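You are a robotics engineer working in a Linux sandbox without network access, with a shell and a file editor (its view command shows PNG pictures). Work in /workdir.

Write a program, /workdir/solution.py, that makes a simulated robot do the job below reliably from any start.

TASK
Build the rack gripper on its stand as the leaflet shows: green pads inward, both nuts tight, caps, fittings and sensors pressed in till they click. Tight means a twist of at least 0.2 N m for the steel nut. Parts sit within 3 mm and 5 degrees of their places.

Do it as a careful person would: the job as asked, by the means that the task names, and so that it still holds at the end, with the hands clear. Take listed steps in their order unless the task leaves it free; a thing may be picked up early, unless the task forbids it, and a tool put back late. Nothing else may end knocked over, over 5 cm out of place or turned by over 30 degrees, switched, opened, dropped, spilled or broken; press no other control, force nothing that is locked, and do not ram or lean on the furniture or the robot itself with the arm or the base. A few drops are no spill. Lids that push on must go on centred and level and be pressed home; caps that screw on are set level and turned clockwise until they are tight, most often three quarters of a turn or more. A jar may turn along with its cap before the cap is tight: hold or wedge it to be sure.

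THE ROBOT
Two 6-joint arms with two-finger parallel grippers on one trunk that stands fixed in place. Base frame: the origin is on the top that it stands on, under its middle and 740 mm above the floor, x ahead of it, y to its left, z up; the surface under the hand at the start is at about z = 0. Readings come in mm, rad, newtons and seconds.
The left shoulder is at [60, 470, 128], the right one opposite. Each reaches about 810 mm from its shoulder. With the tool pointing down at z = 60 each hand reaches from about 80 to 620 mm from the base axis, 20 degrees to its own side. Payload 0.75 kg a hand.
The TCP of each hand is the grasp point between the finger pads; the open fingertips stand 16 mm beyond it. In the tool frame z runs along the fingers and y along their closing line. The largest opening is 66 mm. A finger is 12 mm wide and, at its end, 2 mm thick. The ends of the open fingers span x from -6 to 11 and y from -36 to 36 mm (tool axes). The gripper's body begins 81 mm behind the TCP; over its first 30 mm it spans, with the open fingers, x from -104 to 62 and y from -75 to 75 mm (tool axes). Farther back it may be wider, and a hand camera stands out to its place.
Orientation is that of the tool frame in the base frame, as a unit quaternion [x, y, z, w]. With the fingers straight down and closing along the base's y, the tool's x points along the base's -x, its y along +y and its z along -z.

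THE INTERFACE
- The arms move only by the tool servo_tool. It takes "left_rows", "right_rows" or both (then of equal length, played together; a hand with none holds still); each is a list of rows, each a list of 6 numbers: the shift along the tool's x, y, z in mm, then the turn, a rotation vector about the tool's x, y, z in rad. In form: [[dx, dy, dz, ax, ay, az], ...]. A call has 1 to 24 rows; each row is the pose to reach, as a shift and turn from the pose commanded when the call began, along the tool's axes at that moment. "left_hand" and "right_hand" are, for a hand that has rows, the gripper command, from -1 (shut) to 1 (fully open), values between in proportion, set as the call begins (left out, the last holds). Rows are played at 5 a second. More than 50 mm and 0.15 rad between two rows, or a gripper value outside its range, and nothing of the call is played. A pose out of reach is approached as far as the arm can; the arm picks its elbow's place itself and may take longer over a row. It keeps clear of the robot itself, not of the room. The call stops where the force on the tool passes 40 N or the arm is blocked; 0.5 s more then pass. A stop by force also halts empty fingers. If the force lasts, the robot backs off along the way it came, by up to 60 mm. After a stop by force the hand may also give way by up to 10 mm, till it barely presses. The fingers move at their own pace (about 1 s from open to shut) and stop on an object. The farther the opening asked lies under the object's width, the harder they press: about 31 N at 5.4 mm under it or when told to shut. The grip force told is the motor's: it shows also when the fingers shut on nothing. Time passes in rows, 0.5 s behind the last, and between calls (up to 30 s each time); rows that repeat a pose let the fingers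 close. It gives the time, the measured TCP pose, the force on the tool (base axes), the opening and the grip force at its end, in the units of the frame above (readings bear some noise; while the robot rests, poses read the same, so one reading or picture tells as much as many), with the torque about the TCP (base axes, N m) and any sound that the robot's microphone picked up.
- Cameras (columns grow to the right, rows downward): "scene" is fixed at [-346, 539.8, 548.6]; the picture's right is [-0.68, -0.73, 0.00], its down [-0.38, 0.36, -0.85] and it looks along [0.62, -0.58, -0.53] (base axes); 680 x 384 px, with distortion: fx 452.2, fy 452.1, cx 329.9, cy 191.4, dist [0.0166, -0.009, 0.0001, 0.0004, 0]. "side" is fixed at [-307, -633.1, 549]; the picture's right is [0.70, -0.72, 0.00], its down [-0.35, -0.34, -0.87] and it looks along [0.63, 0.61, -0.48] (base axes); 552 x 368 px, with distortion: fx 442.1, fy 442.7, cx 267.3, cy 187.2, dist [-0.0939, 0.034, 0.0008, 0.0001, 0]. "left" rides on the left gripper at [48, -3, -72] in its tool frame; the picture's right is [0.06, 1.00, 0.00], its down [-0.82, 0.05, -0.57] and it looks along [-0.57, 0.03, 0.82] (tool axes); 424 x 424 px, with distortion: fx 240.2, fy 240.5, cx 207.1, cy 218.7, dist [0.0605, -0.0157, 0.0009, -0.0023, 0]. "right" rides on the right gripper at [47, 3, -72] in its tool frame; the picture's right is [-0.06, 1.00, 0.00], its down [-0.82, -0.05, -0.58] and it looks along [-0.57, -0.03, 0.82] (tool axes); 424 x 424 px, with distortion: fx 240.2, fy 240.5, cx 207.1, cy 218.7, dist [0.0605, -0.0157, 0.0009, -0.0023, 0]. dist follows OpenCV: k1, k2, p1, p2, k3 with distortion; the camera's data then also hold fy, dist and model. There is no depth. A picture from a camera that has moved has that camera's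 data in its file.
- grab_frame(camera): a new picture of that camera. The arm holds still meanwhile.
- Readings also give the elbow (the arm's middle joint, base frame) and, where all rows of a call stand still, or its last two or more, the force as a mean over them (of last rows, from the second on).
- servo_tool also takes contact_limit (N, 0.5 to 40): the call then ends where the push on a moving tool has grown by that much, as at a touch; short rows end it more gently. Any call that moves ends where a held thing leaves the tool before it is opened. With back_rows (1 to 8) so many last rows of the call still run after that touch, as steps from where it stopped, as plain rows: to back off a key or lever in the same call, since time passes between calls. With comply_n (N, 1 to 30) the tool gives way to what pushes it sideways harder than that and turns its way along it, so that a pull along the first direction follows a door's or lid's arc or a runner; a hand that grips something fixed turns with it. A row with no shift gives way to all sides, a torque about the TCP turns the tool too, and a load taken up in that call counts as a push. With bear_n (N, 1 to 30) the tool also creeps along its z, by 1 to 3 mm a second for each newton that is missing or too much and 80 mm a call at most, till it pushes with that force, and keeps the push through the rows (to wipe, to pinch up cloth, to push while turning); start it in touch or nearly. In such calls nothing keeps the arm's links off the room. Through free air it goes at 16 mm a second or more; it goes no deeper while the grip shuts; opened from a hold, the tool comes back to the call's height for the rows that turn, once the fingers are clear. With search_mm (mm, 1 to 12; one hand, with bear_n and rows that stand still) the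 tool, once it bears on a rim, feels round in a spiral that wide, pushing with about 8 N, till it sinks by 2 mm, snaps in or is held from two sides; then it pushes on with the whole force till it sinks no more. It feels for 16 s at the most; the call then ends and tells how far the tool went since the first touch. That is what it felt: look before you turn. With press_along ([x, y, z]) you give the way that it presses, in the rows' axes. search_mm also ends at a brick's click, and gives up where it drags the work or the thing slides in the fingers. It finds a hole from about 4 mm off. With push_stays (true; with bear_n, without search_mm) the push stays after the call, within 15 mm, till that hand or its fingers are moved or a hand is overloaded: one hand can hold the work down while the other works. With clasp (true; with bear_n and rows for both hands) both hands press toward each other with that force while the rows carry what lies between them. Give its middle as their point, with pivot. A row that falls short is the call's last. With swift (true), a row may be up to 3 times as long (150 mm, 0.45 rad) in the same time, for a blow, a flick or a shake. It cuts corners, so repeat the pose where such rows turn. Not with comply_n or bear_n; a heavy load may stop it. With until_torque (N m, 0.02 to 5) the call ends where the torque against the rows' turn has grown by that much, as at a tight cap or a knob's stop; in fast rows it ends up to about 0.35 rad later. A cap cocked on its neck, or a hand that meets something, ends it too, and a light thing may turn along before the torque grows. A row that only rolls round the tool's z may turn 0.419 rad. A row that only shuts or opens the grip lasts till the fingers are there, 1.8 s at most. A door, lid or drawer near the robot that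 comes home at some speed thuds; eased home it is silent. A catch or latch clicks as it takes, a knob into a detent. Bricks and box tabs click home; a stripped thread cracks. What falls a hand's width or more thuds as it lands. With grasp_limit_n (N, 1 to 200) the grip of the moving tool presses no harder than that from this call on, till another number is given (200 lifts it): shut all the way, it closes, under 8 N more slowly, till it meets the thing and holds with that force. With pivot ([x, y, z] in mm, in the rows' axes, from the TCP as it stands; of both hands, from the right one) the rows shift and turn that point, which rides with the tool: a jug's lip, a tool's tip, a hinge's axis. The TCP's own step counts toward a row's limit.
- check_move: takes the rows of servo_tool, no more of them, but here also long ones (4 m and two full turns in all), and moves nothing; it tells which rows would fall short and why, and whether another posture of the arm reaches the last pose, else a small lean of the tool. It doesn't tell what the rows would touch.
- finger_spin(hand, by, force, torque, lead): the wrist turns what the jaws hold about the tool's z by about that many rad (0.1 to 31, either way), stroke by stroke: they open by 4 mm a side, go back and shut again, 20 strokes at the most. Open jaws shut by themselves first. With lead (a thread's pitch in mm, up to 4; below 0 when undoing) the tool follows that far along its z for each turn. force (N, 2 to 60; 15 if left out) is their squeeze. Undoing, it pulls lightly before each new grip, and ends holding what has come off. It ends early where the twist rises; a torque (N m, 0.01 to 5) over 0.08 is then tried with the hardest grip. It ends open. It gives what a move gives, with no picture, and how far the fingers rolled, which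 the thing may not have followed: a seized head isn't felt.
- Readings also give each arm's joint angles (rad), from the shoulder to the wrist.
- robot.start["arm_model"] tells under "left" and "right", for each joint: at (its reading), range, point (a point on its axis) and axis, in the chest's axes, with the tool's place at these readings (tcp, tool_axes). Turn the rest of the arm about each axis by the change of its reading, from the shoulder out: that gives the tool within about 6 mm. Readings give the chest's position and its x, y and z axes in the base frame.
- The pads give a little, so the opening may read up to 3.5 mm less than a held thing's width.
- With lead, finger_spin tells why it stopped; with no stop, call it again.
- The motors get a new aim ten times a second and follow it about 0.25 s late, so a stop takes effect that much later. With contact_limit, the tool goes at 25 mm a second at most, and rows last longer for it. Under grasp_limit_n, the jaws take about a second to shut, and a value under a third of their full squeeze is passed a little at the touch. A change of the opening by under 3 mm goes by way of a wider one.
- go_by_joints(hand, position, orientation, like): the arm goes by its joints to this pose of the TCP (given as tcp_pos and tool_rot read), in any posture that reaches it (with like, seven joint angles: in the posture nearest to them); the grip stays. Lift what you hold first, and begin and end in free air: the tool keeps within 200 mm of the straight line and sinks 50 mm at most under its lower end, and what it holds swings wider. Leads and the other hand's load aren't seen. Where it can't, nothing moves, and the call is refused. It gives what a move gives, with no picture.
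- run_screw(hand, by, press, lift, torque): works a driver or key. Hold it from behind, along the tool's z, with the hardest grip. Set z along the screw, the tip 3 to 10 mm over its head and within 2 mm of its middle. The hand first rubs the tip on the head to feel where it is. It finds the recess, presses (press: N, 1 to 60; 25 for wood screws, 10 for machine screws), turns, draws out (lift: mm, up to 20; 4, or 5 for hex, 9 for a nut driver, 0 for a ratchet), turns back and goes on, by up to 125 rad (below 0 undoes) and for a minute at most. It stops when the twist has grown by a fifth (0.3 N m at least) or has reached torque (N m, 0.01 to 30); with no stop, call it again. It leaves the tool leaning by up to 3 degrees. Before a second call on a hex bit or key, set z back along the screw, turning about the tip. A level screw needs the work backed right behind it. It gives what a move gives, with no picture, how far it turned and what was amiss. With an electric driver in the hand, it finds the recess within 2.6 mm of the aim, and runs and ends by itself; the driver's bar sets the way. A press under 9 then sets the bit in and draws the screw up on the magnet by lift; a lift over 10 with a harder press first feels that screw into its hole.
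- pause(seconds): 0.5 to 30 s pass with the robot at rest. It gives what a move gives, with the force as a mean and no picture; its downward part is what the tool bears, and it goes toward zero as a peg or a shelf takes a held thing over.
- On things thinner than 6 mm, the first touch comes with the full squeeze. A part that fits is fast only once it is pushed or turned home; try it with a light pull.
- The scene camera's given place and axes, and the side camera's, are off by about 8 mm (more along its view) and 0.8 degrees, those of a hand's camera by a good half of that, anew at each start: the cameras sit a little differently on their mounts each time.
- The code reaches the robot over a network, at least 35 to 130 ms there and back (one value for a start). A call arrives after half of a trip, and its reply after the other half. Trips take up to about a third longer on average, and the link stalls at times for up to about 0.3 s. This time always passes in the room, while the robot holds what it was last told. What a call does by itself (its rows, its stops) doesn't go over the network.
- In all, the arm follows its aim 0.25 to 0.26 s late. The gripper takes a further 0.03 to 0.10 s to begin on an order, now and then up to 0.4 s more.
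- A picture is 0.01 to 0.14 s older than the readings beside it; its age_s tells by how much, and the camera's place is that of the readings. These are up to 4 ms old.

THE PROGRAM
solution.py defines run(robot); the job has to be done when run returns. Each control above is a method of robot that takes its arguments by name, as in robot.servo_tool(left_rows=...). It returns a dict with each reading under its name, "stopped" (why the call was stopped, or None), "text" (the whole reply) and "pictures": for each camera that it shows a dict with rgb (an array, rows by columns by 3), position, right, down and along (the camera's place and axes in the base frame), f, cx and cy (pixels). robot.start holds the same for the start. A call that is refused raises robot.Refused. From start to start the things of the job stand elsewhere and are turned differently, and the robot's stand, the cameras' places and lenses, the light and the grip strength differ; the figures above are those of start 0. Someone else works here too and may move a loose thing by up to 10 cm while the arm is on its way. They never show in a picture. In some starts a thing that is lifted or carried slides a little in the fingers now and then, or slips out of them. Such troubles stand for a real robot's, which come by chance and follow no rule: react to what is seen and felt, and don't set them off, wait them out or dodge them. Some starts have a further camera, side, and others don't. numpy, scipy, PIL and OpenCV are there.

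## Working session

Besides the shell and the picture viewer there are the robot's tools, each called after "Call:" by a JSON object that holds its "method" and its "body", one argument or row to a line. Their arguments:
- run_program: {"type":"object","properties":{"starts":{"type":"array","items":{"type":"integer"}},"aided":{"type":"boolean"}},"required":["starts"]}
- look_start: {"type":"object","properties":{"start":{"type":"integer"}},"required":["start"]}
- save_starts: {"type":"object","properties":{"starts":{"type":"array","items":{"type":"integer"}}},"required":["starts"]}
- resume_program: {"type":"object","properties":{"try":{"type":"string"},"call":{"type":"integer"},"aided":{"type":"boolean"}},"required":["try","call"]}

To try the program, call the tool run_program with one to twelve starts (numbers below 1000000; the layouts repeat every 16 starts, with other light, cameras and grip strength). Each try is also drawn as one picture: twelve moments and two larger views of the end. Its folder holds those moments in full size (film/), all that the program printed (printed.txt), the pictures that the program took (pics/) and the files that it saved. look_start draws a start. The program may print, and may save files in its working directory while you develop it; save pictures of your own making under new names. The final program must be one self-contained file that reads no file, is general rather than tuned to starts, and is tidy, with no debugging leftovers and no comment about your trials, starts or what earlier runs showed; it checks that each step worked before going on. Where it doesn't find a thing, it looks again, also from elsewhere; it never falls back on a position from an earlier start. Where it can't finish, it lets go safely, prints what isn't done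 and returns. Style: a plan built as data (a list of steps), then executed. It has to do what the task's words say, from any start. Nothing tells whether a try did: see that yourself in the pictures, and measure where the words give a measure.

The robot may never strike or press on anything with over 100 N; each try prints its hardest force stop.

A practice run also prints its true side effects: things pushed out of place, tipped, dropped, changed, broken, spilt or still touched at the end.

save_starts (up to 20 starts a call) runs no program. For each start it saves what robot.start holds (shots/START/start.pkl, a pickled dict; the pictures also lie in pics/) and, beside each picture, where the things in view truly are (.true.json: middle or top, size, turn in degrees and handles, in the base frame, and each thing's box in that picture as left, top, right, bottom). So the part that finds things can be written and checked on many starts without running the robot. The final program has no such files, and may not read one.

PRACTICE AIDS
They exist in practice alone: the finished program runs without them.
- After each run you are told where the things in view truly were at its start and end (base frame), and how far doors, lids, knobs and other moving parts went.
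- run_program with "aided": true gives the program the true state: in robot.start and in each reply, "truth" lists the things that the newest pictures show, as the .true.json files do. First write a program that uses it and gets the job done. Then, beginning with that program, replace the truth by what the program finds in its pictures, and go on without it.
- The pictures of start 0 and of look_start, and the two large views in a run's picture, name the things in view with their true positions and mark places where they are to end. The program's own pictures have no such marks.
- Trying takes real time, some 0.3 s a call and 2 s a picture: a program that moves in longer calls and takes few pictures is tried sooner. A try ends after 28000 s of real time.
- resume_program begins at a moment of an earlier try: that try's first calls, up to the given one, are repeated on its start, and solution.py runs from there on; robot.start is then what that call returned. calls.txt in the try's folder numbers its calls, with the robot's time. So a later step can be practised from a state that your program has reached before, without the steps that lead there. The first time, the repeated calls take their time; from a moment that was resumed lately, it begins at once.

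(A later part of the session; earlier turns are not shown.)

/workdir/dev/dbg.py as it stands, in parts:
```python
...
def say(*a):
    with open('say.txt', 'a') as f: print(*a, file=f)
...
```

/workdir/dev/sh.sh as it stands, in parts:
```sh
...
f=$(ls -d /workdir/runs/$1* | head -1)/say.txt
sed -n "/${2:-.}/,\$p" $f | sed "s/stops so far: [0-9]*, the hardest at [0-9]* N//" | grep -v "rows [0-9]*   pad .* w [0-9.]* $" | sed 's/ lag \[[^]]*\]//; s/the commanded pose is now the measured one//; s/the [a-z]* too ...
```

```bash
cd /workdir/runs; for s in 113 114 116 118; do echo "=== $s"; grep -E "^#####|TROUBLE|TRUTH|^way|CHECK|again|jaw off|set down|checkpoint" 027_start$s/say.txt | sed 's/== checkpoint/cp/' | cut -c1-170 | grep -v "^cp mount\|^cp centre\|^cp press\|^cp screw"; done | cut -c1-150 | head -330
```

```text
=== 113
cp survey call 109 time 185.1
##### mount the wrist plate
way True left 2.0618535131499947 lean 0.0 yaw -88.74096023015358 [298. 374.   0.] [318.35  47.26  33.99]
   CHECK [-0.04 -0.05  0.27  0.02 -0.03 -0.  ]
   TRUTH [([0.0, 0.0, 39.0], 90.0, 0)]
##### mount the housing
way True left 2.325365578268288 lean 0.0 yaw 91.22429469024563 [138. 274.   0.] [318.74  47.16  43.98]
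 199 l rows 3  {'bear_n': 12, 'search_mm': 3} pad [319.   45.1  56.4] lag [0 0 0 0 0 0] F [ 1.3 -1.5  1.5] w 51.8 the left tool went since the first t
   CHECK [ 0.44  0.55  0.82  0.    0.13 -0.03]
   TRUTH [([0.0, 0.0, 53.0], -90.0, 0)]
##### mount the pinion
way True right 6.205572132825646 lean 19.999999999999993 yaw -88.73634465301569 [ 546. -236.    0.] [318.56  46.55  52.75]
   CHECK [-0.22  0.16 -0.03 -0.03  0.04  0.  ]
   TRUTH [([0.0, 1.0, 63.0], 168.0, 0)]
##### mount the left jaw
way True left 2.3261083468026627 lean 0.0 yaw 91.33166346487515 [179.8   45.38   0.  ] [318.39  70.05  53.37]
   CHECK [-0.95  0.63 -0.27  0.01  0.2  -0.44]
   TRUTH [([-22.0, 0.0, 73.0], 90.0, 0)]
##### mount the right jaw
way True right 2.290540540540542 lean 0.0 yaw 91.36114177562214 [ 236.86 -177.72    0.  ] [319.4   22.98  53.36]
   CHECK [-0.1   0.45 -0.02  0.24  0.01 -0.32]
   TRUTH [([-22.0, 0.0, 73.0], 90.0, 0), ([24.0, 1.0, 73.0], -90.0, 0)]
##### centre the left jaw
jaw off -1.4577910596558326 left 2.7091224303151638
   TRUTH [([-22.0, 0.0, 73.0], 90.0, 0), ([24.0, 1.0, 73.0], -90.0, 0)]
jaw off 0.012951087019672514 left 2.5762121245461227
   TRUTH [([-23.0, -1.0, 73.0], 90.0, 0), ([24.0, 0.0, 73.0], -90.0, 0)]
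   TRUTH [([-23.0, -1.0, 73.0], 90.0, 0), ([24.0, 0.0, 73.0], -90.0, 0)]
##### centre the right jaw
jaw off -0.11452919887840807 right 2.6178392683403566
   TRUTH [([-23.0, -1.0, 73.0], 90.0, 0), ([24.0, 0.0, 73.0], -90.0, 0)]
   TRUTH [([-23.0, -1.0, 73.0], 90.0, 0), ([24.0, 0.0, 73.0], -90.0, 0)]
##### mount the cover
way True left 2.302772248765225 lean 0.0 yaw -88.7094937749659 [390. 230.   0.] [317.96  46.75  61.85]
 431 l rows 3  {'bear_n': 12, 'search_mm': 3} pad [318.2  46.8  68.7] lag [0 0 0 0 0 0] F [-1.3  2.   2.4] w 50.9 the left tool went since the first t
   CHECK [ 0.84 -0.15  0.71  0.07 -0.07  0.08]
   TRUTH [([0.0, -1.0, 66.0], -90.0, 0)]
##### screw on the left nut
way True left 2.439887732177244 lean 0.0 yaw -88.74721076702033 [102. -38.   0.] [317.66  74.58  69.89]
   CHECK [ 0.82  0.05  5.43  0.19  0.11 -0.  ]
   TRUTH [([-28.0, -1.0, 78.0], 8.0, 0)]
##### screw on the right nut
way True right 4.696812696973106 lean 0.0 yaw -73.75949115372251 [ 450. -418.    0.] [318.72  18.68  69.88]
   CHECK [ 0.67  0.03  5.44 -0.11 -0.01 -0.  ]
   TRUTH [([-29.0, -1.0, 78.0], 8.0, 0), ([27.0, -1.0, 78.0], -90.0, 0)]
##### mount the left finger
way False right 7.527590856265521 lean 0.0 yaw 0.0 [ 112.8  -274.68    0.  ] [150. -40.   0.]
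   set down
   TRUTH [([445.0, -158.0, 40.0], 89.0, 0), ([146.0, -41.0, 40.0], -1.0, 0)]
way True left 3.496383119369695 lean 0.0 yaw 90.69598751809333 [151.02 -38.9    0.01] [316.52 114.42  75.02]
   CHECK [-0.03  0.78  0.   -0.1   0.09  0.7 ]
   TRUTH [([-69.0, -2.0, 113.0], 91.0, 0)]
##### mount the right finger
way False right 18.349584619341254 lean 29.999999999999993 yaw 180.0 [ 450.73 -147.04    0.  ] [150.  40.   0.]
   set down
   TRUTH [([147.0, 38.0, 40.0], 179.0, 0), ([314.0, 108.0, 113.0], 91.0, 0)]
way True left 4.174487095314981 lean 10.000000000000012 yaw -89.10043935880428 [149.35  40.71   0.  ] [319.62 -22.6   74.95]
   CHECK [-0.16  0.38 -0.07 -0.01  0.12  0.14]
   TRUTH [([68.0, 0.0, 113.0], -90.0, 0)]
##### press in the left cap
way True left 6.531690189214393 lean 19.999999999999993 yaw 91.94964846075858 [460.  10.   0.] [315.98 106.23  84.35]
 934 l rows 3  {'bear_n': 22, 'search_mm': 3} pad [315.9 108.5  91.9] lag [0 0 0 0 0 0] F [ 2.  -5.   4.4] w 14.4 the left tool went since the first t
   CHECK [-0.24 -0.46 -0.35 -0.13  0.09 -0.  ]
   TRUTH [([-61.0, -1.0, 92.0], -156.0, 0)]
##### press in the right cap
way True right 8.190152180547843 lean 0.0 yaw -88.57416797411138 [ 436. -274.    0.] [319.72 -14.39  84.45]
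 982 r rows 3  {'bear_n': 22, 'search_mm': 3} pad [318.9 -15.2  90. ] lag [0 0 0 0 0 0] F [3.3 5.8 5.2] w 14.7 the right tool went since the first tou
   CHECK [ 0.1  -0.32 -0.19  0.08 -0.21 -0.  ]
   TRUTH [([-61.0, -1.0, 92.0], -156.0, 0), ([61.0, -1.0, 92.0], 128.0, 0)]
##### centre the left jaw
jaw off 0.39580219666547833 left 14.211373411888678
   TRUTH [([-24.0, -1.0, 72.0], 90.0, 0), ([24.0, -1.0, 72.0], -90.0, 0)]
   TRUTH [([-24.0, -1.0, 72.0], 90.0, 0), ([24.0, -1.0, 72.0], -90.0, 0)]
##### centre the right jaw
TROUBLE the finger is not where it was
   TRUTH [([315.0, 15.0, 72.0], -90.0, 0)]
cp trouble call 999 time 1444.7
TROUBLE the finger is not where it was
   TRUTH [([315.0, 15.0, 72.0], -90.0, 0)]
cp trouble call 1003 time 1448.9
TROUBLE the finger is not where it was
   TRUTH [([315.0, 15.0, 72.0], -90.0, 0)]
cp trouble call 1007 time 1453.2
TROUBLE the finger is not where it was
   TRUTH [([315.0, 15.0, 72.0], -90.0, 0)]
cp trouble call 1011 time 1457.4
TROUBLE the finger is not where it was
   TRUTH [([315.0, 15.0, 72.0], -90.0, 0)]
cp trouble call 1015 time 1461.7
   TRUTH [([24.0, -1.0, 72.0], -90.0, 0)]
##### press in the left fitting
way True left 3.666268438812568 lean 10.000000000000012 yaw 1.3466489499638936 [432.  64.   0.] [274.36 114.97  49.48]
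 1048 l rows 3  {'bear_n': 22, 'search_mm': 3} pad [275.8 115.1  63.2] lag [0 0 0 0 0 0] F [-1.1  1.3  3. ] w 15.2 the left tool went since the first 
 1063 l rows 3  {'bear_n': 22, 'search_mm': 3} pad [275.8 114.9  63.2] lag [0 0 0 0 0 0] F [-1.1  2.1  2.2] w 15.2 the left tool went since the first 
 1078 l rows 3  {'bear_n': 22, 'search_mm': 3} pad [276.1 114.7  63.4] lag [0 0 0 0 0 0] F [-0.9  2.   3.2] w 15.2 the left tool went since the first 
TROUBLE the fitting did not click
   TRUTH [([387.0, -281.0, 14.0], 0.0, 0), ([273.0, 110.0, 90.0], 43.0, 2)]
cp trouble call 1082 time 1552.8
   set down
   TRUTH [([387.0, -281.0, 14.0], 0.0, 0), ([144.0, -45.0, 14.0], 42.0, 0)]
way True left 3.6721954029787334 lean 10.000000000000012 yaw 1.315633730984632 [150.15 -41.5   -0.01] [274.17 115.46  49.41]
 1137 l rows 3  {'bear_n': 22, 'search_mm': 3} pad [276.  115.3  63.3] lag [0 0 0 0 0 0] F [-2.7  4.5  0.5] w 15.2 the left tool went since the first 
   CHECK [ 0.61 -0.23 -0.11  0.06  0.06 -0.  ]
   TRUTH [([-70.0, -42.0, 62.0], 44.0, 0)]
##### press in the right fitting
way True right 3.6829902151986023 lean 10.000000000000012 yaw 1.3101461989752563 [ 394.   -272.75   -0.01] [277.24 -24.52  49.37]
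 1196 r rows 3  {'bear_n': 22, 'search_mm': 3} pad [278.  -24.9  63.5] lag [0 0 0 0 0 0] F [ -3.7 -10.2  -2.8] w 15.5 the right tool went since the fi
   CHECK [ 0.26  0.4  -0.29 -0.01 -0.    0.  ]
   TRUTH [([70.0, -42.0, 62.0], 3.0, 0), ([-70.0, -42.0, 62.0], 44.0, 0)]
##### press in the left sensor
way False right 6.807912072819632 lean 0.0 yaw 0.0 [ 316. -406.    0.] [150. -40.   0.]
   set down
   TRUTH [([415.0, -94.0, 20.0], 58.0, 0), ([145.0, -41.0, 20.0], -31.0, 0)]
way True left 2.807747985751912 lean 10.000000000000012 yaw -178.64374909752172 [149.59 -38.32  -0.04] [357.91 117.01  47.42]
 1276 l rows 3  {'bear_n': 22, 'search_mm': 3} pad [358.2 116.9  68.4] lag [0 0 0 0 0 0] F [ 0.3 -0.7  1.9] w 11.5 the left tool went since the first 
   CHECK [ 0.52 -0.13 -0.02 -0.19 -0.04  0.  ]
   TRUTH [([-70.0, 42.0, 66.0], 151.0, 0)]
##### press in the right sensor
way True right 5.262482169713612 lean 10.000000000000012 yaw 166.37828598906867 [420.2  -83.88  -0.05] [361.13 -22.87  47.45]
 1336 r rows 3  {'bear_n': 22, 'search_mm': 3} pad [360.6 -23.   68.9] lag [0 0 0 0 0 0] F [-1.1 -1.2 -2. ] w 11.5 the right tool went since the first
   CHECK [-0.27 -0.03 -0.05  0.05  0.01 -0.  ]
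   TRUTH [([70.0, 42.0, 66.0], -136.0, 0), ([-70.0, 42.0, 66.0], 151.0, 0)]
=== 114
cp survey call 109 time 186.8
##### mount the wrist plate
way True left 8.061853513149998 lean 0.0 yaw -89.49814793203609 [470. 350.   0.] [313.91  42.34  34.  ]
TROUBLE the wrist plate is not where it was
   TRUTH [([431.0, 312.0, 5.0], -66.0, 0)]
cp trouble call 119 time 233.1
again wrist plate 0.84 [430. 318.   0.] 114.00000000000001
way True left 3.466559216751005 lean 0.0 yaw -89.45972741307199 [430. 318.   0.] [313.7   42.75  34.  ]
   CHECK [ 0.24  0.16  0.34  0.03 -0.08  0.1 ]
   TRUTH [([0.0, 0.0, 39.0], 90.0, 0)]
##### mount the housing
way True left 2.027588748130513 lean 0.0 yaw -89.43977386382785 [338. 370.   0.] [314.11  43.3   43.99]
 231 l rows 3  {'bear_n': 12, 'search_mm': 3} pad [315.5  44.3  75.3] lag [0 0 0 0 0 0] F [ 3.1 -7.1  1.3] w 51.8 the left tool went since the first t
 232 l rows 3  {'bear_n': 12, 'search_mm': 3} pad [314.6  43.3  54.8] lag [0 0 0 0 0 0] F [-4.2  7.6 -2.1] w 51.8 the left tool went since the first t
   CHECK [ 0.26 -0.36  0.98  0.02 -0.09  0.02]
   TRUTH [([0.0, 0.0, 53.0], -90.0, 0)]
##### mount the pinion
way True right 3.2662492947921953 lean 10.000000000000012 yaw 90.51914359258889 [ 294. -298.    0.] [314.55  43.44  52.88]
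   CHECK [-0.11  0.37  0.05  0.24 -0.09 -0.  ]
   TRUTH [([0.0, -1.0, 63.0], 119.0, 0)]
##### mount the left jaw
way True left 4.2058319875583905 lean 10.000000000000012 yaw -89.50143157193911 [ 198.55 -138.82    0.  ] [314.05  66.42  53.1 ]
   CHECK [ 0.91 -0.07 -3.09  1.08  1.    0.44]
   TRUTH [([-26.0, 0.0, 73.0], 90.0, 0)]
##### mount the right jaw
way True right 2.2905405405405475 lean 0.0 yaw 90.51646259534124 [ 279.8  -166.62    0.  ] [314.39  19.01  53.2 ]
   CHECK [ 0.25  0.32 -0.11  0.28  0.07 -0.5 ]
   TRUTH [([-26.0, 0.0, 73.0], 90.0, 0), ([24.0, 0.0, 73.0], -90.0, 0)]
##### centre the left jaw
TROUBLE the left jaw did not slide to its place
   TRUTH [([315.0, 66.0, 73.0], 90.0, 0), ([315.0, 16.0, 73.0], -90.0, 0)]
cp trouble call 377 time 577.0
TROUBLE the left jaw did not slide to its place
   TRUTH [([315.0, 66.0, 73.0], 90.0, 0), ([315.0, 16.0, 73.0], -90.0, 0)]
cp trouble call 378 time 577.0
TROUBLE the left jaw did not slide to its place
   TRUTH [([315.0, 66.0, 73.0], 90.0, 0), ([315.0, 16.0, 73.0], -90.0, 0)]
cp trouble call 379 time 577.0
TROUBLE the left jaw did not slide to its place
   TRUTH [([315.0, 66.0, 73.0], 90.0, 0), ([315.0, 16.0, 73.0], -90.0, 0)]
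cp trouble call 380 time 577.0
TROUBLE the left jaw did not slide to its place
   TRUTH [([315.0, 66.0, 73.0], 90.0, 0), ([315.0, 16.0, 73.0], -90.0, 0)]
cp trouble call 381 time 577.0
   TRUTH [([-26.0, 0.0, 73.0], 90.0, 0), ([24.0, 0.0, 73.0], -90.0, 0)]
##### centre the right jaw
jaw off 0.35685900083121425 right 2.664637771934399
   TRUTH [([-26.0, 0.0, 73.0], 90.0, 0), ([24.0, 0.0, 73.0], -90.0, 0)]
   TRUTH [([-26.0, 0.0, 73.0], 90.0, 0), ([24.0, 0.0, 73.0], -90.0, 0)]
##### mount the cover
way True left 2.3345581879208748 lean 0.0 yaw -89.58201599986927 [150. 150.   0.] [314.28  42.76  61.84]
   CHECK [-0.3  -0.02  0.6   0.05 -0.14 -0.1 ]
   TRUTH [([0.0, 0.0, 66.0], -90.0, 0)]
##### screw on the left nut
way False right 6.383026742337199 lean 0.0 yaw 0.0 [ 348. -428.    0.] [130. -20.   0.]
   set down
   TRUTH [([128.0, -22.0, 8.0], -139.0, 0), ([619.0, -238.0, 8.0], 83.0, 0)]
way True left 2.3832474283982705 lean 0.0 yaw -74.6653420956473 [129.69 -19.94  -0.02] [314.38  70.22  69.86]
   CHECK [0.72 0.07 5.21 0.24 0.06 0.  ]
   TRUTH [([-28.0, 0.0, 78.0], 123.0, 0)]
##### screw on the right nut
way False right 10.058494715730014 lean 19.999999999999993 yaw 150.0 [ 620. -234.    0.] [150.  40.   0.]
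   set down
   TRUTH [([315.0, 68.0, 78.0], 123.0, 0), ([152.0, 38.0, 8.0], -8.0, 0)]
way True left 2.4198188655435864 lean 0.0 yaw -74.68091111375008 [150.32  40.11  -0.03] [314.7   14.2   69.91]
   CHECK [ 0.61  0.1   5.32 -0.   -0.11 -0.  ]
   TRUTH [([-28.0, 0.0, 78.0], 123.0, 0), ([28.0, 0.0, 78.0], 105.0, 0)]
##### mount the left finger
way False right 7.5900853926461656 lean 0.0 yaw 0.0 [ 507.2  -361.32    0.  ] [170.   0.   0.]
   set down
   TRUTH [([421.0, -94.0, 40.0], 146.0, 0), ([171.0, -1.0, 40.0], 0.0, 0)]
way True left 3.590207754836598 lean 0.0 yaw 90.82893690986815 [170.91   0.38   0.  ] [313.42 111.64  70.82]
   CHECK [-0.02 -0.6   0.42 -0.1   0.27 -0.97]
   TRUTH [([-72.0, 0.0, 113.0], 88.0, 0)]
##### mount the right finger
way True right 4.5718208512262395 lean 0.0 yaw -90.09626402326256 [420.34 -89.89   0.  ] [313.95 -26.91  74.71]
 939 r rows 3  {'bear_n': 8, 'search_mm': 3} pad [314.2 -24.   80.8] lag [0 0 0 0 0 0] F [5.3 8.  6.1] w 23.2 the right tool went since the first touc
   CHECK [ 3.14 -0.78 -0.58 -0.24  0.15  0.54]
   TRUTH [([73.0, -1.0, 113.0], -89.0, 0), ([-72.0, 0.0, 113.0], 88.0, 0)]
##### press in the left cap
way True left 8.932509637729916 lean 19.999999999999993 yaw 89.03143025537885 [  72. -174.    0.] [313.91 106.15  82.36]
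 977 l rows 3  {'bear_n': 22, 'search_mm': 3} pad [317.4  93.2  91.1] lag [0 0 0 0 0 0] F [-1.1  0.6  2.6] w 14.5 the left tool went since the first t
TROUBLE the cap did not click
   TRUTH [([316.0, 92.0, 119.0], -118.0, 39), ([214.0, -402.0, 8.0], 59.0, 0)]
cp trouble call 1041 time 1601.9
   set down
   TRUTH [([156.0, -2.0, 8.0], 158.0, 0), ([214.0, -402.0, 8.0], 59.0, 0)]
way True left 6.090903367532267 lean 19.999999999999993 yaw -89.82399663551261 [154.26  -1.28  -0.07] [311.91 105.97  84.91]
 1097 l rows 3  {'bear_n': 22, 'search_mm': 3} pad [312.3 104.9 100.6] lag [0 0 0 0 0 0] F [-3.7  3.1  0.9] w 14.5 the left tool went since the first 
 1123 l rows 3  {'bear_n': 22, 'search_mm': 3} pad [313.3  98.   92.3] lag [0 0 0 0 0 0] F [-6.   8.6 -1.1] w 14.5 the left tool went since the first 
   CHECK [ 0.16  0.3  -0.03  0.22 -0.13 -0.  ]
   TRUTH [([-59.0, 0.0, 92.0], -21.0, 0)]
##### press in the right cap
way True right 8.076765951042757 lean 10.000000000000012 yaw -88.45655163429396 [ 216. -402.    0.] [312.71 -22.03  83.71]
 1165 r rows 3  {'bear_n': 22, 'search_mm': 3} pad [312.8 -26.2  98.9] lag [0 0 0 0 0 0] F [ -5.7 -11.1  -5.3] w 14.5 the right tool went since the fi
   CHECK [-0.63  0.19 -0.31  0.13 -0.05  0.  ]
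   TRUTH [([-59.0, 0.0, 92.0], -21.0, 0), ([64.0, -1.0, 92.0], -31.0, 0)]
##### centre the left jaw
TROUBLE the finger is not where it was
   TRUTH [([315.0, 62.0, 72.0], 90.0, 0), ([314.0, 13.0, 72.0], -90.0, 0)]
cp trouble call 1176 time 1811.2
TROUBLE the finger is not where it was
   TRUTH [([315.0, 62.0, 72.0], 90.0, 0), ([314.0, 13.0, 72.0], -90.0, 0)]
cp trouble call 1180 time 1815.0
TROUBLE the finger is not where it was
   TRUTH [([315.0, 62.0, 72.0], 90.0, 0), ([314.0, 13.0, 72.0], -90.0, 0)]
cp trouble call 1184 time 1819.0
TROUBLE the finger is not where it was
   TRUTH [([315.0, 62.0, 72.0], 90.0, 0), ([314.0, 13.0, 72.0], -90.0, 0)]
cp trouble call 1188 time 1823.1
TROUBLE the finger is not where it was
   TRUTH [([315.0, 62.0, 72.0], 90.0, 0), ([314.0, 13.0, 72.0], -90.0, 0)]
cp trouble call 1192 time 1827.1
   TRUTH [([-22.0, 0.0, 72.0], 90.0, 0), ([27.0, -1.0, 72.0], -90.0, 0)]
##### centre the right jaw
jaw off 3.003528115332827 left 12.996012564434698
   TRUTH [([-22.0, 0.0, 72.0], 90.0, 0), ([27.0, -1.0, 72.0], -90.0, 0)]
jaw off 1.1156476381521578 left 13.370566405119614
   TRUTH [([-22.0, 0.0, 72.0], 90.0, 0), ([25.0, -1.0, 72.0], -90.0, 0)]
   TRUTH [([-22.0, 0.0, 72.0], 90.0, 0), ([25.0, -1.0, 72.0], -90.0, 0)]
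##### press in the left fitting
way False right 7.621825262132855 lean 0.0 yaw 0.0 [ 484. -256.    0.] [150.  40.   0.]
   set down
   TRUTH [([426.0, -146.0, 14.0], 148.0, 0), ([151.0, 40.0, 14.0], -171.0, 0)]
way True left 3.621878948518555 lean 10.000000000000012 yaw 0.4712475577360102 [150.07  41.09  -0.01] [270.52 111.79  49.36]
 1284 l rows 3  {'bear_n': 22, 'search_mm': 3} pad [271.1 111.8  63. ] lag [0 0 0 0 0 0] F [ 1.4  0.6 -1.2] w 15.4 the left tool went since the first 
   CHECK [ 0.16 -0.02 -0.37 -0.03 -0.08  0.  ]
   TRUTH [([-70.0, -42.0, 62.0], -169.0, 0)]
##### press in the right fitting
way True right 3.62981704368807 lean 10.000000000000012 yaw 0.45932345502087946 [ 425.05 -143.52   -0.01] [271.56 -28.19  49.4 ]
 1346 r rows 3  {'bear_n': 22, 'search_mm': 3} pad [271.7 -28.8  63.1] lag [0 0 0 0 0 0] F [-2.6 -7.8 -1.8] w 15.4 the right tool went since the first
TROUBLE the fitting did not click
   TRUTH [([272.0, -32.0, 85.0], 146.0, 2), ([273.0, 110.0, 62.0], -169.0, 0)]
cp trouble call 1376 time 2128.9
   set down
   TRUTH [([152.0, 39.0, 14.0], 147.0, 0), ([273.0, 110.0, 62.0], -169.0, 0)]
way True left 3.6364159201713893 lean 10.000000000000012 yaw 0.5060261488968666 [150.34  40.88  -0.01] [271.42 -28.42  49.28]
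 1422 l rows 3  {'bear_n': 22, 'search_mm': 3} pad [272.2 -28.9  62.6] lag [0 0 0 0 0 0] F [-3.1  5.3  1.7] w 15.4 the left tool went since the first 
   CHECK [ 0.27  0.1  -0.35  0.11 -0.02  0.  ]
   TRUTH [([70.0, -42.0, 62.0], 147.0, 0)]
##### press in the left sensor
way False right 6.878391216856615 lean 0.0 yaw 0.0 [ 387.55 -352.71    0.  ] [150. -40.   0.]
   set down
   TRUTH [([344.0, -305.0, 20.0], 145.0, 0), ([152.0, -73.0, 8.0], 166.0, 95)]
way True left 2.878263189777206 lean 10.000000000000012 yaw -179.45725816730527 [150. -40.   0.] [354.04 112.4   47.12]
TROUBLE the sensor is not where it was
   TRUTH [([344.0, -305.0, 20.0], 145.0, 0), ([152.0, -73.0, 8.0], 166.0, 95)]
cp trouble call 1468 time 2297.0
again sensor 0.47 [ 336. -288.    0.] 0.0
again sensor 0.33 [152. -78.   0.] 0.0
way False right 6.878000242800093 lean 0.0 yaw 0.0 [ 344. -302.    0.] [150.  20.   0.]
   set down
   TRUTH [([152.0, 54.0, 8.0], -176.0, 95), ([152.0, -73.0, 8.0], 166.0, 95)]
way True left 2.878042330250609 lean 10.000000000000012 yaw -179.4974868591707 [150.  20.   0.] [354.14 112.27  47.07]
TROUBLE the sensor is not where it was
   TRUTH [([152.0, 54.0, 8.0], -176.0, 95), ([152.0, -73.0, 8.0], 166.0, 95)]
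cp trouble call 1624 time 2586.5
again sensor 0.33 [152.  72.   0.] 0.0
again sensor 0.29 [148. -78.   0.] 0.0
way True left 8.878105092918664 lean 10.000000000000012 yaw -179.50333304222497 [450. 496.   0.] [354.18 112.25  47.02]
TROUBLE the sensor is not where it was
   TRUTH [([152.0, 54.0, 8.0], -176.0, 95), ([152.0, -73.0, 8.0], 166.0, 95)]
cp trouble call 1747 time 2830.0
again sensor 0.57 [454. 418.   0.] 0.0
way True left 8.87815501425683 lean 10.000000000000012 yaw -179.50878192453416 [454. 418.   0.] [354.2  112.25  47.02]
TROUBLE the sensor is not where it was
   TRUTH [([152.0, 54.0, 8.0], -176.0, 95), ([152.0, -73.0, 8.0], 166.0, 95)]
cp trouble call 1763 time 2887.6
again sensor 0.54 [452. 496.   0.] 0.0
way True left 8.87813782483188 lean 10.000000000000012 yaw -179.5106923809707 [452. 496.   0.] [354.21 112.24  47.02]
TROUBLE the sensor is not where it was
   TRUTH [([152.0, 54.0, 8.0], -176.0, 95), ([152.0, -73.0, 8.0], 166.0, 95)]
cp trouble call 1780 time 2945.6
   TRUTH []
##### press in the right sensor
way True left 11.556234794724888 lean 19.999999999999993 yaw 75.49989281978667 [452. 496.   0.] [355.42 -27.75  47.2 ]
TROUBLE the sensor is not where it was
   TRUTH [([152.0, 54.0, 8.0], -176.0, 95), ([152.0, -73.0, 8.0], 166.0, 95)]
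cp trouble call 1785 time 2980.4
again sensor 0.58 [452. 418.   0.] 0.0
way True left 11.556165676735013 lean 19.999999999999993 yaw 75.49759477009596 [452. 418.   0.] [355.42 -27.75  47.2 ]
TROUBLE the sensor is not where it was
   TRUTH [([152.0, 54.0, 8.0], -176.0, 95), ([152.0, -73.0, 8.0], 166.0, 95)]
cp trouble call 1802 time 3039.0
again sensor 0.54 [452. 496.   0.] 0.0
way True left 11.556057367837221 lean 19.999999999999993 yaw 75.49797815005813 [452. 496.   0.] [355.42 -27.75  47.19]
TROUBLE the sensor is not where it was
   TRUTH [([152.0, 54.0, 8.0], -176.0, 95), ([152.0, -73.0, 8.0], 166.0, 95)]
cp trouble call 1819 time 3097.0
again sensor 0.58 [452. 418.   0.] 0.0
way True left 11.556281871149839 lean 19.999999999999993 yaw 75.49656139354946 [452. 418.   0.] [355.42 -27.75  47.19]
TROUBLE the sensor is not where it was
   TRUTH [([152.0, 54.0, 8.0], -176.0, 95), ([152.0, -73.0, 8.0], 166.0, 95)]
cp trouble call 1836 time 3155.6
again sensor 0.53 [452. 496.   0.] 0.0
way True left 11.55623618053917 lean 19.999999999999993 yaw 75.49654312567604 [452. 496.   0.] [355.42 -27.75  47.19]
TROUBLE the sensor is not where it was
   TRUTH [([152.0, 54.0, 8.0], -176.0, 95), ([152.0, -73.0, 8.0], 166.0, 95)]
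cp trouble call 1853 time 3213.5
   TRUTH []
=== 116
cp survey call 128 time 218.2
##### mount the wrist plate
way True left 3.0645454660228544 lean 10.000000000000012 yaw -89.66301212277084 [430. 170.   0.] [313.32  -5.96  34.  ]
 167 l rows 3  {'bear_n': 12, 'search_mm': 3} pad [313.   -5.7  40.4] lag [0 0 0 0 0 0] F [-1.8  4.4 -1.7] w 49.2 the left tool went since the first t
   CHECK [ 0.43 -0.3   0.19 -0.02 -0.09  0.16]
```

```bash
cd /workdir/runs; cat > ../dev/brief.sh <<'E'
#!/bin/sh
# brief.sh run [from-pattern]
f=$(ls -d /workdir/runs/$1* | head -1)/say.txt
sed -n "/${2:-.}/,\$p" $f | grep -E "^#####|TROUBLE|^   TRUTH|^way|again|set down|== checkpoint trouble" | python3 -c "
import sys,re
out=''
for l in sys.stdin:
    l=re.sub(r'(\d+\.\d)\d+',r'\1',l.strip()); l=re.sub(r'\.0\b','',l); l=re.sub(r' +',' ',l).replace('== checkpoint trouble','cp').replace(', ',',')
    out+=('\n'+l[6:]) if l.startswith('#####') else ' | '+l
print(out)" | cut -c1-${3:-900}
E
chmod +x ../dev/brief.sh; for s in 116 124 123; do echo "=== $s"; ../dev/brief.sh 027_start$s "mount the left finger" 800; done; for s in 118 122 119 121 117 120; do echo "=== $s"; ../dev/brief.sh 027_start$s . 700 | tail -1; done
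```

```text
=== 116

mount the left finger | way True right 6.3 lean 19.9 yaw 89.9 [425.2 -15 0. ] [313.9 62.2 74.2] | TROUBLE the right arm was stopped on its way | TRUTH [([414,28,20],-47,90),([449,-354,40],1,0)] | cp call 719 time 1047.6 | way True right 6.3 lean 19.9 yaw 90 [ 448.9 -350.7 0. ] [313.3 62 74.2] | TRUTH [([-70,1,113],89,0)]
mount the right finger | way False left 16.9 lean 29.9 yaw -135 [493.2 191 0. ] [110. -80. 0.] | TROUBLE the finger is not where it was | TRUTH [([414,28,20],-47,90),([316,59,113],89,0)] | cp call 886 time 1324.6 | again finger 0.6 [496.5 191.1 0. ] -102 | way False left 18.2 lean 29.9 yaw -135 [496.5 191.1 0. ] [110. -80. 0.] | TROUBLE the finger is not where it was | TRUTH [([414,28,20],-47,90),([316,59,113],89,0)] | cp call 903 time 1359 | again finger 0.6 [500.5 191.1 0. ] -102 | way False left 16.6 lean 29.9 yaw -135 [500.5 191.1 0. ] [110. -80. 0.] | TROUBLE the finger is not where it was | TRUTH [([414,28,20],-47,90),([316,59,113],89,0)] | cp call 920 time 1392.4 | again finger 0.6 [504.5 191.1 0. ] -102 | way False left 15.8 lean 29.9 yaw -135 [504.5 191.1 0. ] [110. -80. 0.] | TRO
=== 124

mount the left finger | way False right 7.4 lean 0 yaw 0 [ 482.7 -316.9 0. ] [150. -40. 0.] | set down | TRUTH [([277,-341,40],91,0),([188,-36,21],-4,90)] | way True left 3.4 lean 0 yaw 89.5 [150. -40. 0.] [361.7 60.2 74.9] | TROUBLE the finger is not where it was | TRUTH [([277,-341,40],91,0),([188,-36,21],-4,90)] | cp call 831 time 1221.7 | again finger 0.6 [167.1 -32.5 0. ] 168 | way True left 3.5 lean 0 yaw 89.5 [167.1 -32.5 0. ] [361.8 60.2 74.8] | TROUBLE the finger is not where it was | TRUTH [([277,-341,40],91,0),([188,-36,21],-4,90)] | cp call 849 time 1256.1 | again finger 0.6 [171.1 -32.5 0. ] 168 | way True left 3.5 lean 0 yaw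 89.4 [171.1 -32.5 0. ] [361.8 60.2 74.8] | TROUBLE the finger is not where it was | TRUTH [([277,-341,40],91,0),([188,-36,21],-4,90)] | cp call 870 time 
=== 123

mount the left finger | way True left 4.5 lean 10 yaw 89 [432.9 125.2 0. ] [318.5 109 74.9] | TRUTH [([-68,1,113],88,0)]
mount the right finger | way True right 7.5 lean 10 yaw -90.4 [424.6 -15.8 0. ] [317.9 -28 74.5] | TRUTH [([69,0,113],-89,0),([-68,1,113],88,0)]
press in the left cap | way True left 5.9 lean 10 yaw 88.1 [202. 164. 0.] [319.1 100.2 84.1] | 846 l rows 3 {'bear_n': 22,'search_mm': 3} pad [317.3 101.4 90.7] lag [0 0 0 0 0 0] F [-4.1 5.2 -1.4] w 14.2 the left tool went since the first touch: [-2.2,3.6,-9] | heard: snap | stopped in row 3 (left hand): it sank and bears again,or is held from two sides; the commanded pose is now the measured one | TROUBLE the cap did not stay clicked | TRUTH [([316,120,94],105,14),([285,-145,8],-60,0)] | cp call 882 time 1292.5 | way False right 10.1 lean 0 yaw 0 [ 286. -144. 0.] [130. 40. 0.] | set down | TRUTH [([316,120,94],105,14),([127,39,8],-62,0)] | way True left 6.1 lean 10 yaw 87.8 [128.8 40.3 -0] [319.2 100. 84.9] | 945 l rows 3 {'bear_n': 22,'search_mm': 3} pad [323.5 95.8 93. ] lag [0 0 0 0 0 
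press in the right cap | TROUBLE no cap was found | TRUTH [([432,125,8],163,0),([316,101,92],22,0)] | cp call 981 time 1468.7 | way True left 6 lean 10 yaw -89.7 [434. 124. 0.] [318.9 -19.8 84.1] | 1118 l rows 3 {'bear_n': 22,'search_mm': 3} pad [318.6 -23. 91.3] lag [0 0 0 0 0 0] F [-0.3 2.1 -1.6] w 14.6 the left tool went since the first touch: [0.5,-1.6,-0.8] | heard: snap | stopped in row 3 (left hand): it sank and bears again,or is held from two sides; the commanded pose is now the measured one | TRUTH [([61,-1,92],-17,0),([-61,0,92],22,0)]
centre the left jaw | TROUBLE the finger is not where it was | TRUTH [([316,64,72],90,0),([315,15,72],-90,0)] | cp call 1129 time 1721.1 | TROUBLE the finger is not where it was | TRUTH [([316,64,72],90,0),([315,15,72],-90,0)] | cp call 1133 time 1725.1 | TROUBLE the finger is not where it was | TRUTH [([316,64,72],90,0),([315,15,72],-90,0)] | cp call 1137 time 1729.1 | TROUBLE the finger is not where it was | TRUTH [([316,64,72],90,0),([315,15,72],-90,0)] | cp call 1141 time 1733.2 | TROUBLE the finger is not where it was | TRUTH [([316,64,72],90,0),([315,15,72],-90,0)] | cp call 1145 time 1737.2 | TRUTH [([-24,0,72],90,0),([25,-1,72],-90,0)]
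centre the right jaw | TRUTH [([-24,0,72],90,0),([25,-1,72],-90,0)] | TRUTH [([-24,0,72],90,0),([25,-1,72],-90,0)]
press in the left fitting | way False right 7.6 lean 0 yaw 0 [432. -78. 0.] [150. 20. 0.] | set down | TRUTH [([148,19,14],165,0),([118,-239,14],-129,0)] | way True left 3.6 lean 10 yaw -0.1 [149.8 20.2 0] [276.3 110.1 49.6] | 1241 l rows 3 {'bear_n': 22,'search_mm': 3} pad [278.4 109.8 63.6] lag [0 0 0 0 0 0] F [-1.7 3.8 1.9] w 15.4 the left tool went since the first touch: [0.3,-0.2,-0.2] | stopped in row 3 (left hand): it sank and bears again,or is held from two sides; the commanded pose is now the measured one | 1256 l rows 3 {'bear_n': 22,'search_mm': 3} pad [278.6 109.6 64. ] lag [0 0 0 0 0 0] F [-3.1 5.4 -0.1] w 15.4 the left tool went since the first touch: [0.5,-0.3,-0.1] | stopped in row 3 (left hand): it sank and bears again,or is held from two sides; the commanded pose is now t
press in the right fitting | way True right 3.6 lean 10 yaw -0.2 [ 120. -238. 0.] [275.6 -29.6 49.6] | 1329 r rows 3 {'bear_n': 22,'search_mm': 3} pad [280.3 -28.5 63.9] lag [0 0 0 0 0 0] F [0.3 1.4 4.8] w 15.4 the right tool went since the first touch: [4.5,-0.1,-6.9] | stopped in row 3 (right hand): it sank and bears again,or is held from two sides; the commanded pose is now the measured one | TROUBLE the fitting did not click | TRUTH [([274,110,62],163,0),([272,-31,94],-126,41)] | cp call 1347 time 2077.5 | set down | TRUTH [([274,110,62],163,0),([217,39,14],-44,180)] | way True left 3.6 lean 10 yaw -0.1 [190. 40. 0.] [275.6 -29.8 49.5] | TROUBLE the fitting is not where it was | TRUTH [([274,110,62],163,0),([217,39,14],-44,180)] | cp call 1366 time 2109.7 | TROUBLE no fitting was found
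press in the left sensor | way False right 6.8 lean 0 yaw 0 [ 274. -222. 0.] [150. 20. 0.] | set down | TRUTH [([154,-60,8],12,95),([154,-15,8],-170,95)] | way True left 2.8 lean 10 yaw 179.7 [150. 20. 0.] [360 109.7 47.2] | TROUBLE the sensor is not where it was | TRUTH [([154,-60,8],12,95),([154,-15,8],-170,95)] | cp call 1631 time 2605.6 | again sensor 0.2 [166. -60. 0.] 0 | again sensor 0.2 [158. -22. 0.] 0 | way True left 8.8 lean 10 yaw 179.7 [458. 494. 0.] [360 109.7 47.2] | TROUBLE the sensor is not where it was | TRUTH [([154,-60,8],12,95),([154,-15,8],-170,95)] | cp call 1754 time 2848.9 | again sensor 0.5 [460. 416. 0.] 0 | way True left 8.8 lean 10 yaw 179.7 [460. 416. 0.] [360 109.7 47.2] | TROUBLE the sensor is not where it was | TRUTH [([154,-60,8],12,95),([154,-15,8],-170,9
press in the right sensor | way True left 11.6 lean 19.9 yaw 74.8 [460. 416. 0.] [359.5 -30.2 47.2] | TROUBLE the sensor is not where it was | TRUTH [([154,-60,8],12,95),([154,-15,8],-170,95)] | cp call 1808 time 3056.7 | TRUTH []
=== 118
mount the right jaw | way True right 2.3 lean 0 yaw 90.2 [ 225.4 -145.1 0. ] [262.3 14.9 53.3] | TROUBLE the right arm was stopped on its way | TRUTH [([266,62,73],91,0),([229,-149,21],-104,0)] | cp call 319 time 476.3 | way True right 2.4 lean 0 yaw 90.1 [ 224.8 -149.7 0. ] [261.8 15 53.2] | TROUBLE the right arm was stopped on its way | TRUTH [([266,62,73],91,0),([230,-152,21],-103,0)] | cp call 446 time 698.9
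=== 122
mount the right jaw | way False left 16 lean 29.9 yaw 135 [ -5.7 -100.8 0. ] [110. 100. 0.] | TROUBLE the left arm was stopped on its way | TRUTH [([-13,-99,21],169,0),([265,64,73],90,0)] | cp call 351 time 526.7
=== 119
mount the right jaw | set down | TRUTH [([150,-3,8],175,0),([261,-218,8],-9,0)] | TROUBLE no way was found to carry the jaw | TRUTH [([570,-264,21],159,0),([365,15,73],90,0)] | cp call 527 time 891.9 | TROUBLE no way was found to carry the jaw | TRUTH [([570,-264,21],159,0),([365,15,73],90,0)] | cp call 634 time 1093.5
=== 121
screw on the right nut | TROUBLE no way was found to carry the nut | TRUTH [([315,68,78],-65,0),([162,-380,8],-152,0)] | cp call 580 time 874 | TROUBLE no way was found to carry the nut | TRUTH [([315,68,78],-65,0),([162,-380,8],-152,0)] | cp call 686 time 1070.4
=== 117
mount the right finger | TROUBLE no way was found to carry the finger | TRUTH [([542,-176,40],-73,0),([313,109,113],91,0)] | cp call 851 time 1247.7 | TROUBLE no way was found to carry the finger | TRUTH [([542,-176,40],-73,0),([313,109,113],91,0)] | cp call 957 time 1432.4
=== 120
mount the right finger | TROUBLE no way was found to carry the finger | TRUTH [([366,60,113],89,0),([511,-489,40],167,0)] | cp call 820 time 1225 | TROUBLE no way was found to carry the finger | TRUTH [([366,60,113],89,0),([511,-489,40],167,0)] | cp call 927 time 1414
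```

```bash
cd /workdir/runs; for s in 116 118 122 123; do echo "=== $s"; grep -B4 -m1 "stopped on its way" 027_start$s/say.txt | cut -c1-520; done; for s in 116 118 122 123; do grep -h "out of reach\|short" 027_start$s/say.txt | cut -c1-100 | wc -l; done; grep -h "out of reach" 027_start*/say.txt | cut -c1-400 | head
```

```text
=== 116
 715 r rows 8   pad [422.3 -22.1  30.1] lag [ 2 57  4 -5  8 -4] F [-2.  -0.8 -7.9] w 23.4 
   717 see finger held 0.65 n178 [ 0.5 -0.1  0.4] [-0.2  1.2 -0.2]
   717 see finger held wide 0.65 n177 [ 0.4 -0.1  0.4] [-0.3  1.3 -0.2]
 718 r rows 13   pad [407.  -10.1 136.9] lag [0 0 0 0 0 0] F [-14.2 -17.1  -6. ] w 0.0 stopped in row 8 (right hand): the held thing left the tool; the commanded pose is now the measured one
TROUBLE the right arm was stopped on its way
=== 118
 315 r rows 7   pad [ 222.6 -181.    49.3] lag [-4 23  8 -2 -3 -2] F [ 1.1  0.5 -8.5] w 36.4 
   317 see jaw held 0.54 n266 [-0.9 -0.   1.5] [0.2 0.5 0.1]
   317 see jaw held wide 0.55 n266 [-1.   0.4 -0.2] [ 0.9 -0.8 -0.2]
 318 r rows 14   pad [ 230.6 -154.8  143.7] lag [0 0 0 0 0 0] F [ 5.2 10.2  1.7] w 0.0 stopped in row 8 (right hand): the held thing left the tool; the commanded pose is now the measured one
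TROUBLE the right arm was stopped on its way
=== 122
##### mount the right jaw
way False left 16.027681751319584 lean 29.999999999999993 yaw 135.0 [  -5.72 -100.86    0.  ] [110. 100.   0.]
 348 r rows 25   pad [ 246.3 -400.7  258.7] lag [-15  -9   8  10  -3 -15] F [2.8 2.7 3.9] w 66.0 
 350 l rows 42 open 53  pad [  9.2  37.2 307.5] lag [0 0 0 0 0 0] F [-1.1 -1.7  6.6] w 52.8 left hand out of reach, approached as far as the arm can: row 9 (row 9: the arm would meet the robot's body; short by 12.0 mm and 0.0 rad)
TROUBLE the left arm was stopped on its way
=== 123
0
0
2
1
 1141 r rows 2   pad [ 216.  -400.    17.6] lag [0 0 0 0 0 0] F [-0.4 -1.3  8.2] w 32.2 right hand out of reach, approached as far as the arm can: row 1 (row 1: the arm would meet the robot's body; short by 7.0 mm and 0.0 rad)
 1143 r rows 3   pad [ 218.2 -398.4   17.1] lag [0 0 0 0 0 0] F [-2.5 -1.5  5.9] w 32.2 right hand out of reach, approached as far as the arm can: row 2 (row 2: the arm would meet the robot's body; short by 8.0 mm and 0.017 rad)
 1145 r rows 3   pad [ 220.  -396.8   17.6] lag [0 0 0 0 0 0] F [-0.8  3.1  5.3] w 32.2 right hand out of reach, approached as far as the arm can: row 2 (row 2: the arm would meet the robot's body; short by 8.0 mm and 0.017 rad)
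 350 l rows 42 open 53  pad [  9.2  37.2 307.5] lag [0 0 0 0 0 0] F [-1.1 -1.7  6.6] w 52.8 left hand out of reach, approached as far as the arm can: row 9 (row 9: the arm would meet the robot's body; short by 12.0 mm and 0.0 rad)
 354 l rows 37 open 66  pad [177.7 131.9 376.4] lag [0 0 0 0 0 0] F [  4.2 -14.5  12.3] w 65.8 left hand out of reach, approached as far as the arm can: row 2 (row 2: joint 5 at its end (1 is at the shoulder); short by 8.0 mm and 0.14 rad)
 1809 l rows 25 open 66  pad [459.8 413.9 255.6] lag [0 0 0 0 0 0] F [-16.8   0.2  -9.8] w 66.0 left hand out of reach, approached as far as the arm can: row 7 (row 7: joint 5 at its end (1 is at the shoulder); short by 7.0 mm and 0.0 rad)
 292 r rows 3   pad [ 103.1 -263.2   29.5] lag [0 0 0 0 0 0] F [-0.2  0.5  8.7] w 53.5 right hand out of reach, approached as far as the arm can: row 2 (row 2: the arm would meet the robot's body; short by 6.0 mm and 0.0 rad)
 294 r rows 3   pad [ 101.3 -262.1   28.3] lag [0 0 0 0 0 0] F [-1.2  0.1  8. ] w 53.5 right hand out of reach, approached as far as the arm can: row 2 (row 2: the arm would meet the robot's body; short by 8.0 mm and 0.017 rad)
 296 r rows 3   pad [ 100.1 -262.2   28. ] lag [0 0 0 0 0 0] F [-1.9 -1.8  5.2] w 53.5 right hand out of reach, approached as far as the arm can: row 2 (row 2: the arm would meet the robot's body; short by 8.0 mm and 0.017 rad)
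```

View /workdir/runs/027_start113/film.png

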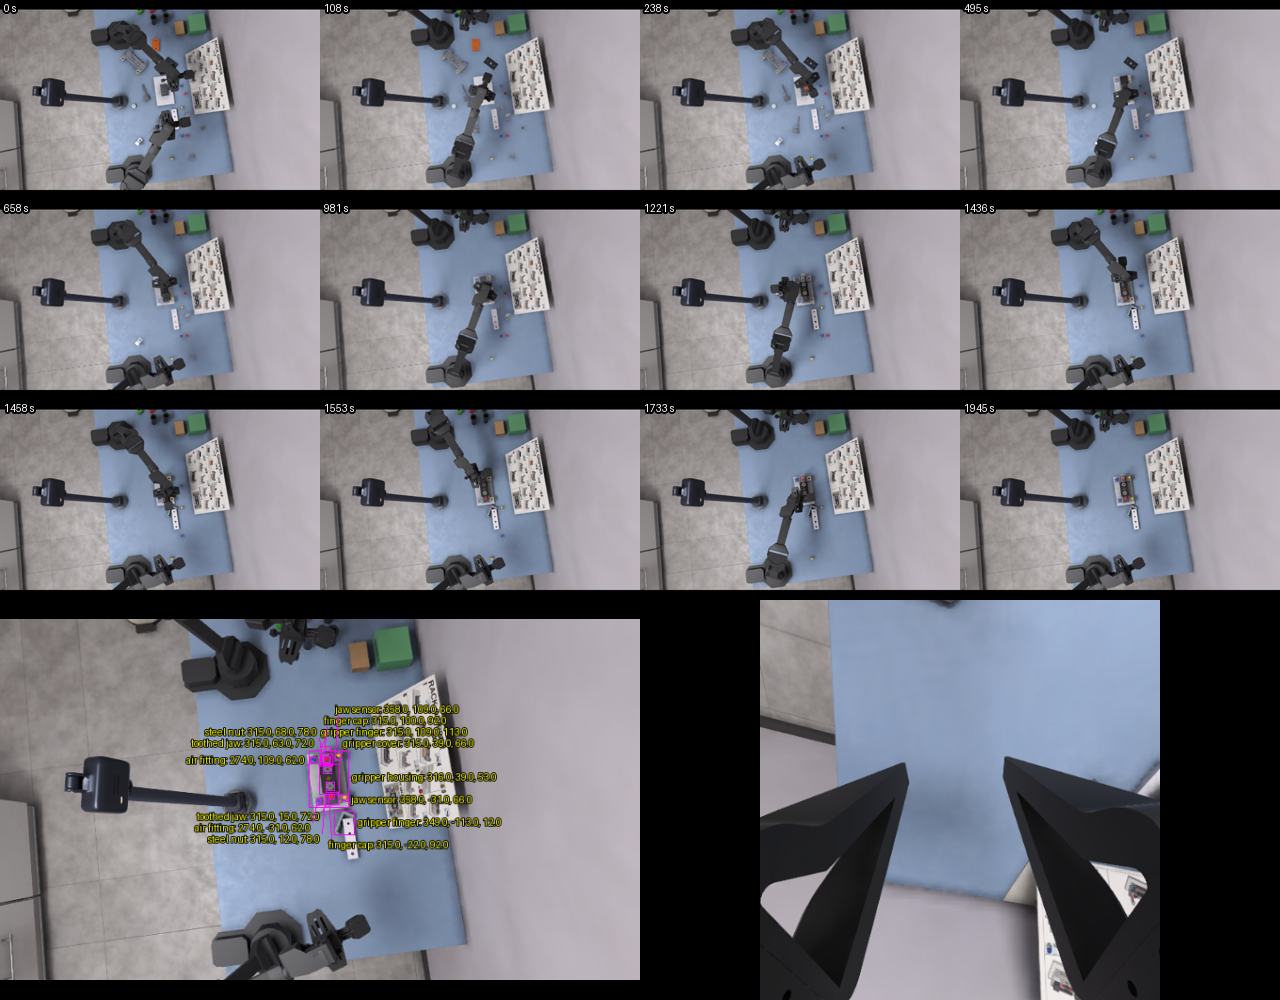

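```bash
cd /workdir/runs; sed -n '/mount the right jaw/,$p' 027_start118/say.txt | grep -v "^found\|see stand\|see housing" | awk 'NR<22 || /^ *4[2-9][0-9] /' | cut -c1-200 | sed 's/ lag \[[^]]*\]//' | head -60; grep -c "left the tool" 027_start*/say.txt; grep "left the tool" 0[12]*/say.txt | cut -c1-120
```

```text
##### mount the right jaw
way True right 2.322959759924668 lean 0.0 yaw 90.2196013388839 [ 225.45 -145.18    0.  ] [262.34  14.9   53.35]
 301 r rows 13 open 53  pad [ 222.  -176.4   99.9] F [0.9 1.9 5.4] w 52.9 
   303 see jaw 0.65 n270 [2.1 1.7 0.4] [-0.  -0.1 -3.4]
   likeness jaw 0.8917656
 304 r rows 7   pad [ 220.3 -178.3   56.1] F [0.8 1.4 4.9] w 52.9 
 305 r rows 3   pad [ 222.1 -180.2   46.6] F [-2.5 -2.4  2.9] w 52.9 
   307 see jaw 0.58 n292 [-0.3 -0.2  1.2] [0.1 0.1 0.1]
 308 r rows 2   pad [ 220.9 -178.6   43. ] F [0.2 1.1 3.8] w 52.9 
 309 r rows 3   pad [ 222.  -179.8   33.2] F [-0.6 -0.3  4.3] w 52.9 
 310 r rows 3   pad [ 220.9 -179.5   21. ] F [-0.4  0.2  5. ] w 52.9 
 311 r rows 2   pad [ 221.1 -180.1   20.1] F [0.7 0.9 4.8] w 52.9 
pick miss [0.52 0.94 0.24]
   313 see jaw 0.51 n285 [-0.4 -0.   0.2] [0.1 0.1 0.2]
 314 r rows 6 open 0  pad [ 221.1 -181.5   18.2] F [-0.9 -3.1  6.7] w 36.4 
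 315 r rows 7   pad [ 222.6 -181.    49.3] F [ 1.1  0.5 -8.5] w 36.4 
   317 see jaw held 0.54 n266 [-0.9 -0.   1.5] [0.2 0.5 0.1]
   317 see jaw held wide 0.55 n266 [-1.   0.4 -0.2] [ 0.9 -0.8 -0.2]
 318 r rows 14   pad [ 230.6 -154.8  143.7] F [ 5.2 10.2  1.7] w 0.0 stopped in row 8 (right hand): the held thing left the tool; the commanded pose is now the measured one
TROUBLE the right arm was stopped on its way
   TRUTH [([266.0, 62.0, 73.0], 91.0, 0), ([229.0, -149.0, 21.0], -104.0, 0)]
 422 r rows 19 open 66  pad [ 107.9 -281.9  267.2] F [1.3 1.3 2.9] w 66.1 
 425 r rows 13 open 66  pad [ 111.3 -162.2  265. ] F [ 0.6 -1.5 -1.8] w 66.1 
 428 r rows 19 open 53  pad [ 215.4 -183.2   94.7] F [0.  0.3 5.5] w 52.9 
   430 see jaw 0.62 n270 [ 0.1 -0.2  0.4] [-0.  -0.  -2.3]
 431 r rows 7   pad [ 214.6 -183.    50.1] F [1.  1.8 5.4] w 52.9 
 432 r rows 2   pad [ 216.7 -182.    47.6] F [0.9 1.8 4.9] w 52.9 
   434 see jaw 0.55 n292 [-0.  -0.1  0.8] [0.1 0.1 0.2]
 435 r rows 2   pad [ 216.8 -180.8   43.5] F [1.  0.7 5.6] w 52.9 
 436 r rows 3   pad [ 216.1 -181.5   31.7] F [1.4 1.4 5.3] w 52.9 
 437 r rows 3   pad [ 216.  -181.9   21.7] F [0.5 0.8 4.7] w 52.9 
 438 r rows 2   pad [ 216.  -181.4   19. ] F [-0.2  0.8  5.6] w 52.9 
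   440 see jaw 0.50 n285 [-0.3  0.   0.4] [0.1 0.1 0.2]
 441 r rows 6 open 0  pad [ 216.9 -181.7   18.1] F [-0.7 -3.1  6.2] w 36.4 
 442 r rows 7   pad [ 216.8 -180.7   49.4] F [-0.9  1.  -8. ] w 28.3 
   444 see jaw held 0.12 n65 [-0.2 -0.2 -0.3] [ 0.  -0.3 -0.2]
   444 see jaw held wide 0.38 n111 [  6.    1.  -12.1] [-2.1 -0.6  1.4]
 445 r rows 15   pad [ 218.  -178.7   54.9] F [1.9 1.5 4.9] w 0.0 stopped in row 1 (right hand): the held thing left the tool; the commanded pose is now the measured one
 447 l rows 6   pad [245.6 402.2 258. ] F [-1.   0.6 -4.2] w 65.5 
 449 r rows 20   pad [ 245.3 -399.7  258.9] F [-1.2  0.2 -0.3] w 0.0 
027_start113/say.txt:0
027_start114/say.txt:0
027_start115/say.txt:0
027_start116/say.txt:1
027_start117/say.txt:0
027_start118/say.txt:2
027_start119/say.txt:1
027_start120/say.txt:0
027_start121/say.txt:0
027_start122/say.txt:0
027_start123/say.txt:0
027_start124/say.txt:0
027_start116/say.txt: 718 r rows 13   pad [407.  -10.1 136.9] lag [0 0 0 0 0 0] F [-14.2 -17.1  -6. ] w 0.0 stopped in r
027_start118/say.txt: 318 r rows 14   pad [ 230.6 -154.8  143.7] lag [0 0 0 0 0 0] F [ 5.2 10.2  1.7] w 0.0 stopped in r
027_start118/say.txt: 445 r rows 15   pad [ 218.  -178.7   54.9] lag [0 0 0 0 0 0] F [1.9 1.5 4.9] w 0.0 stopped in row 
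027_start119/say.txt: 332 r rows 26   pad [ 281.1 -344.8  150.8] lag [0 0 0 0 0 0] F [9.8 3.4 1. ] w 0.0 stopped in row 
```

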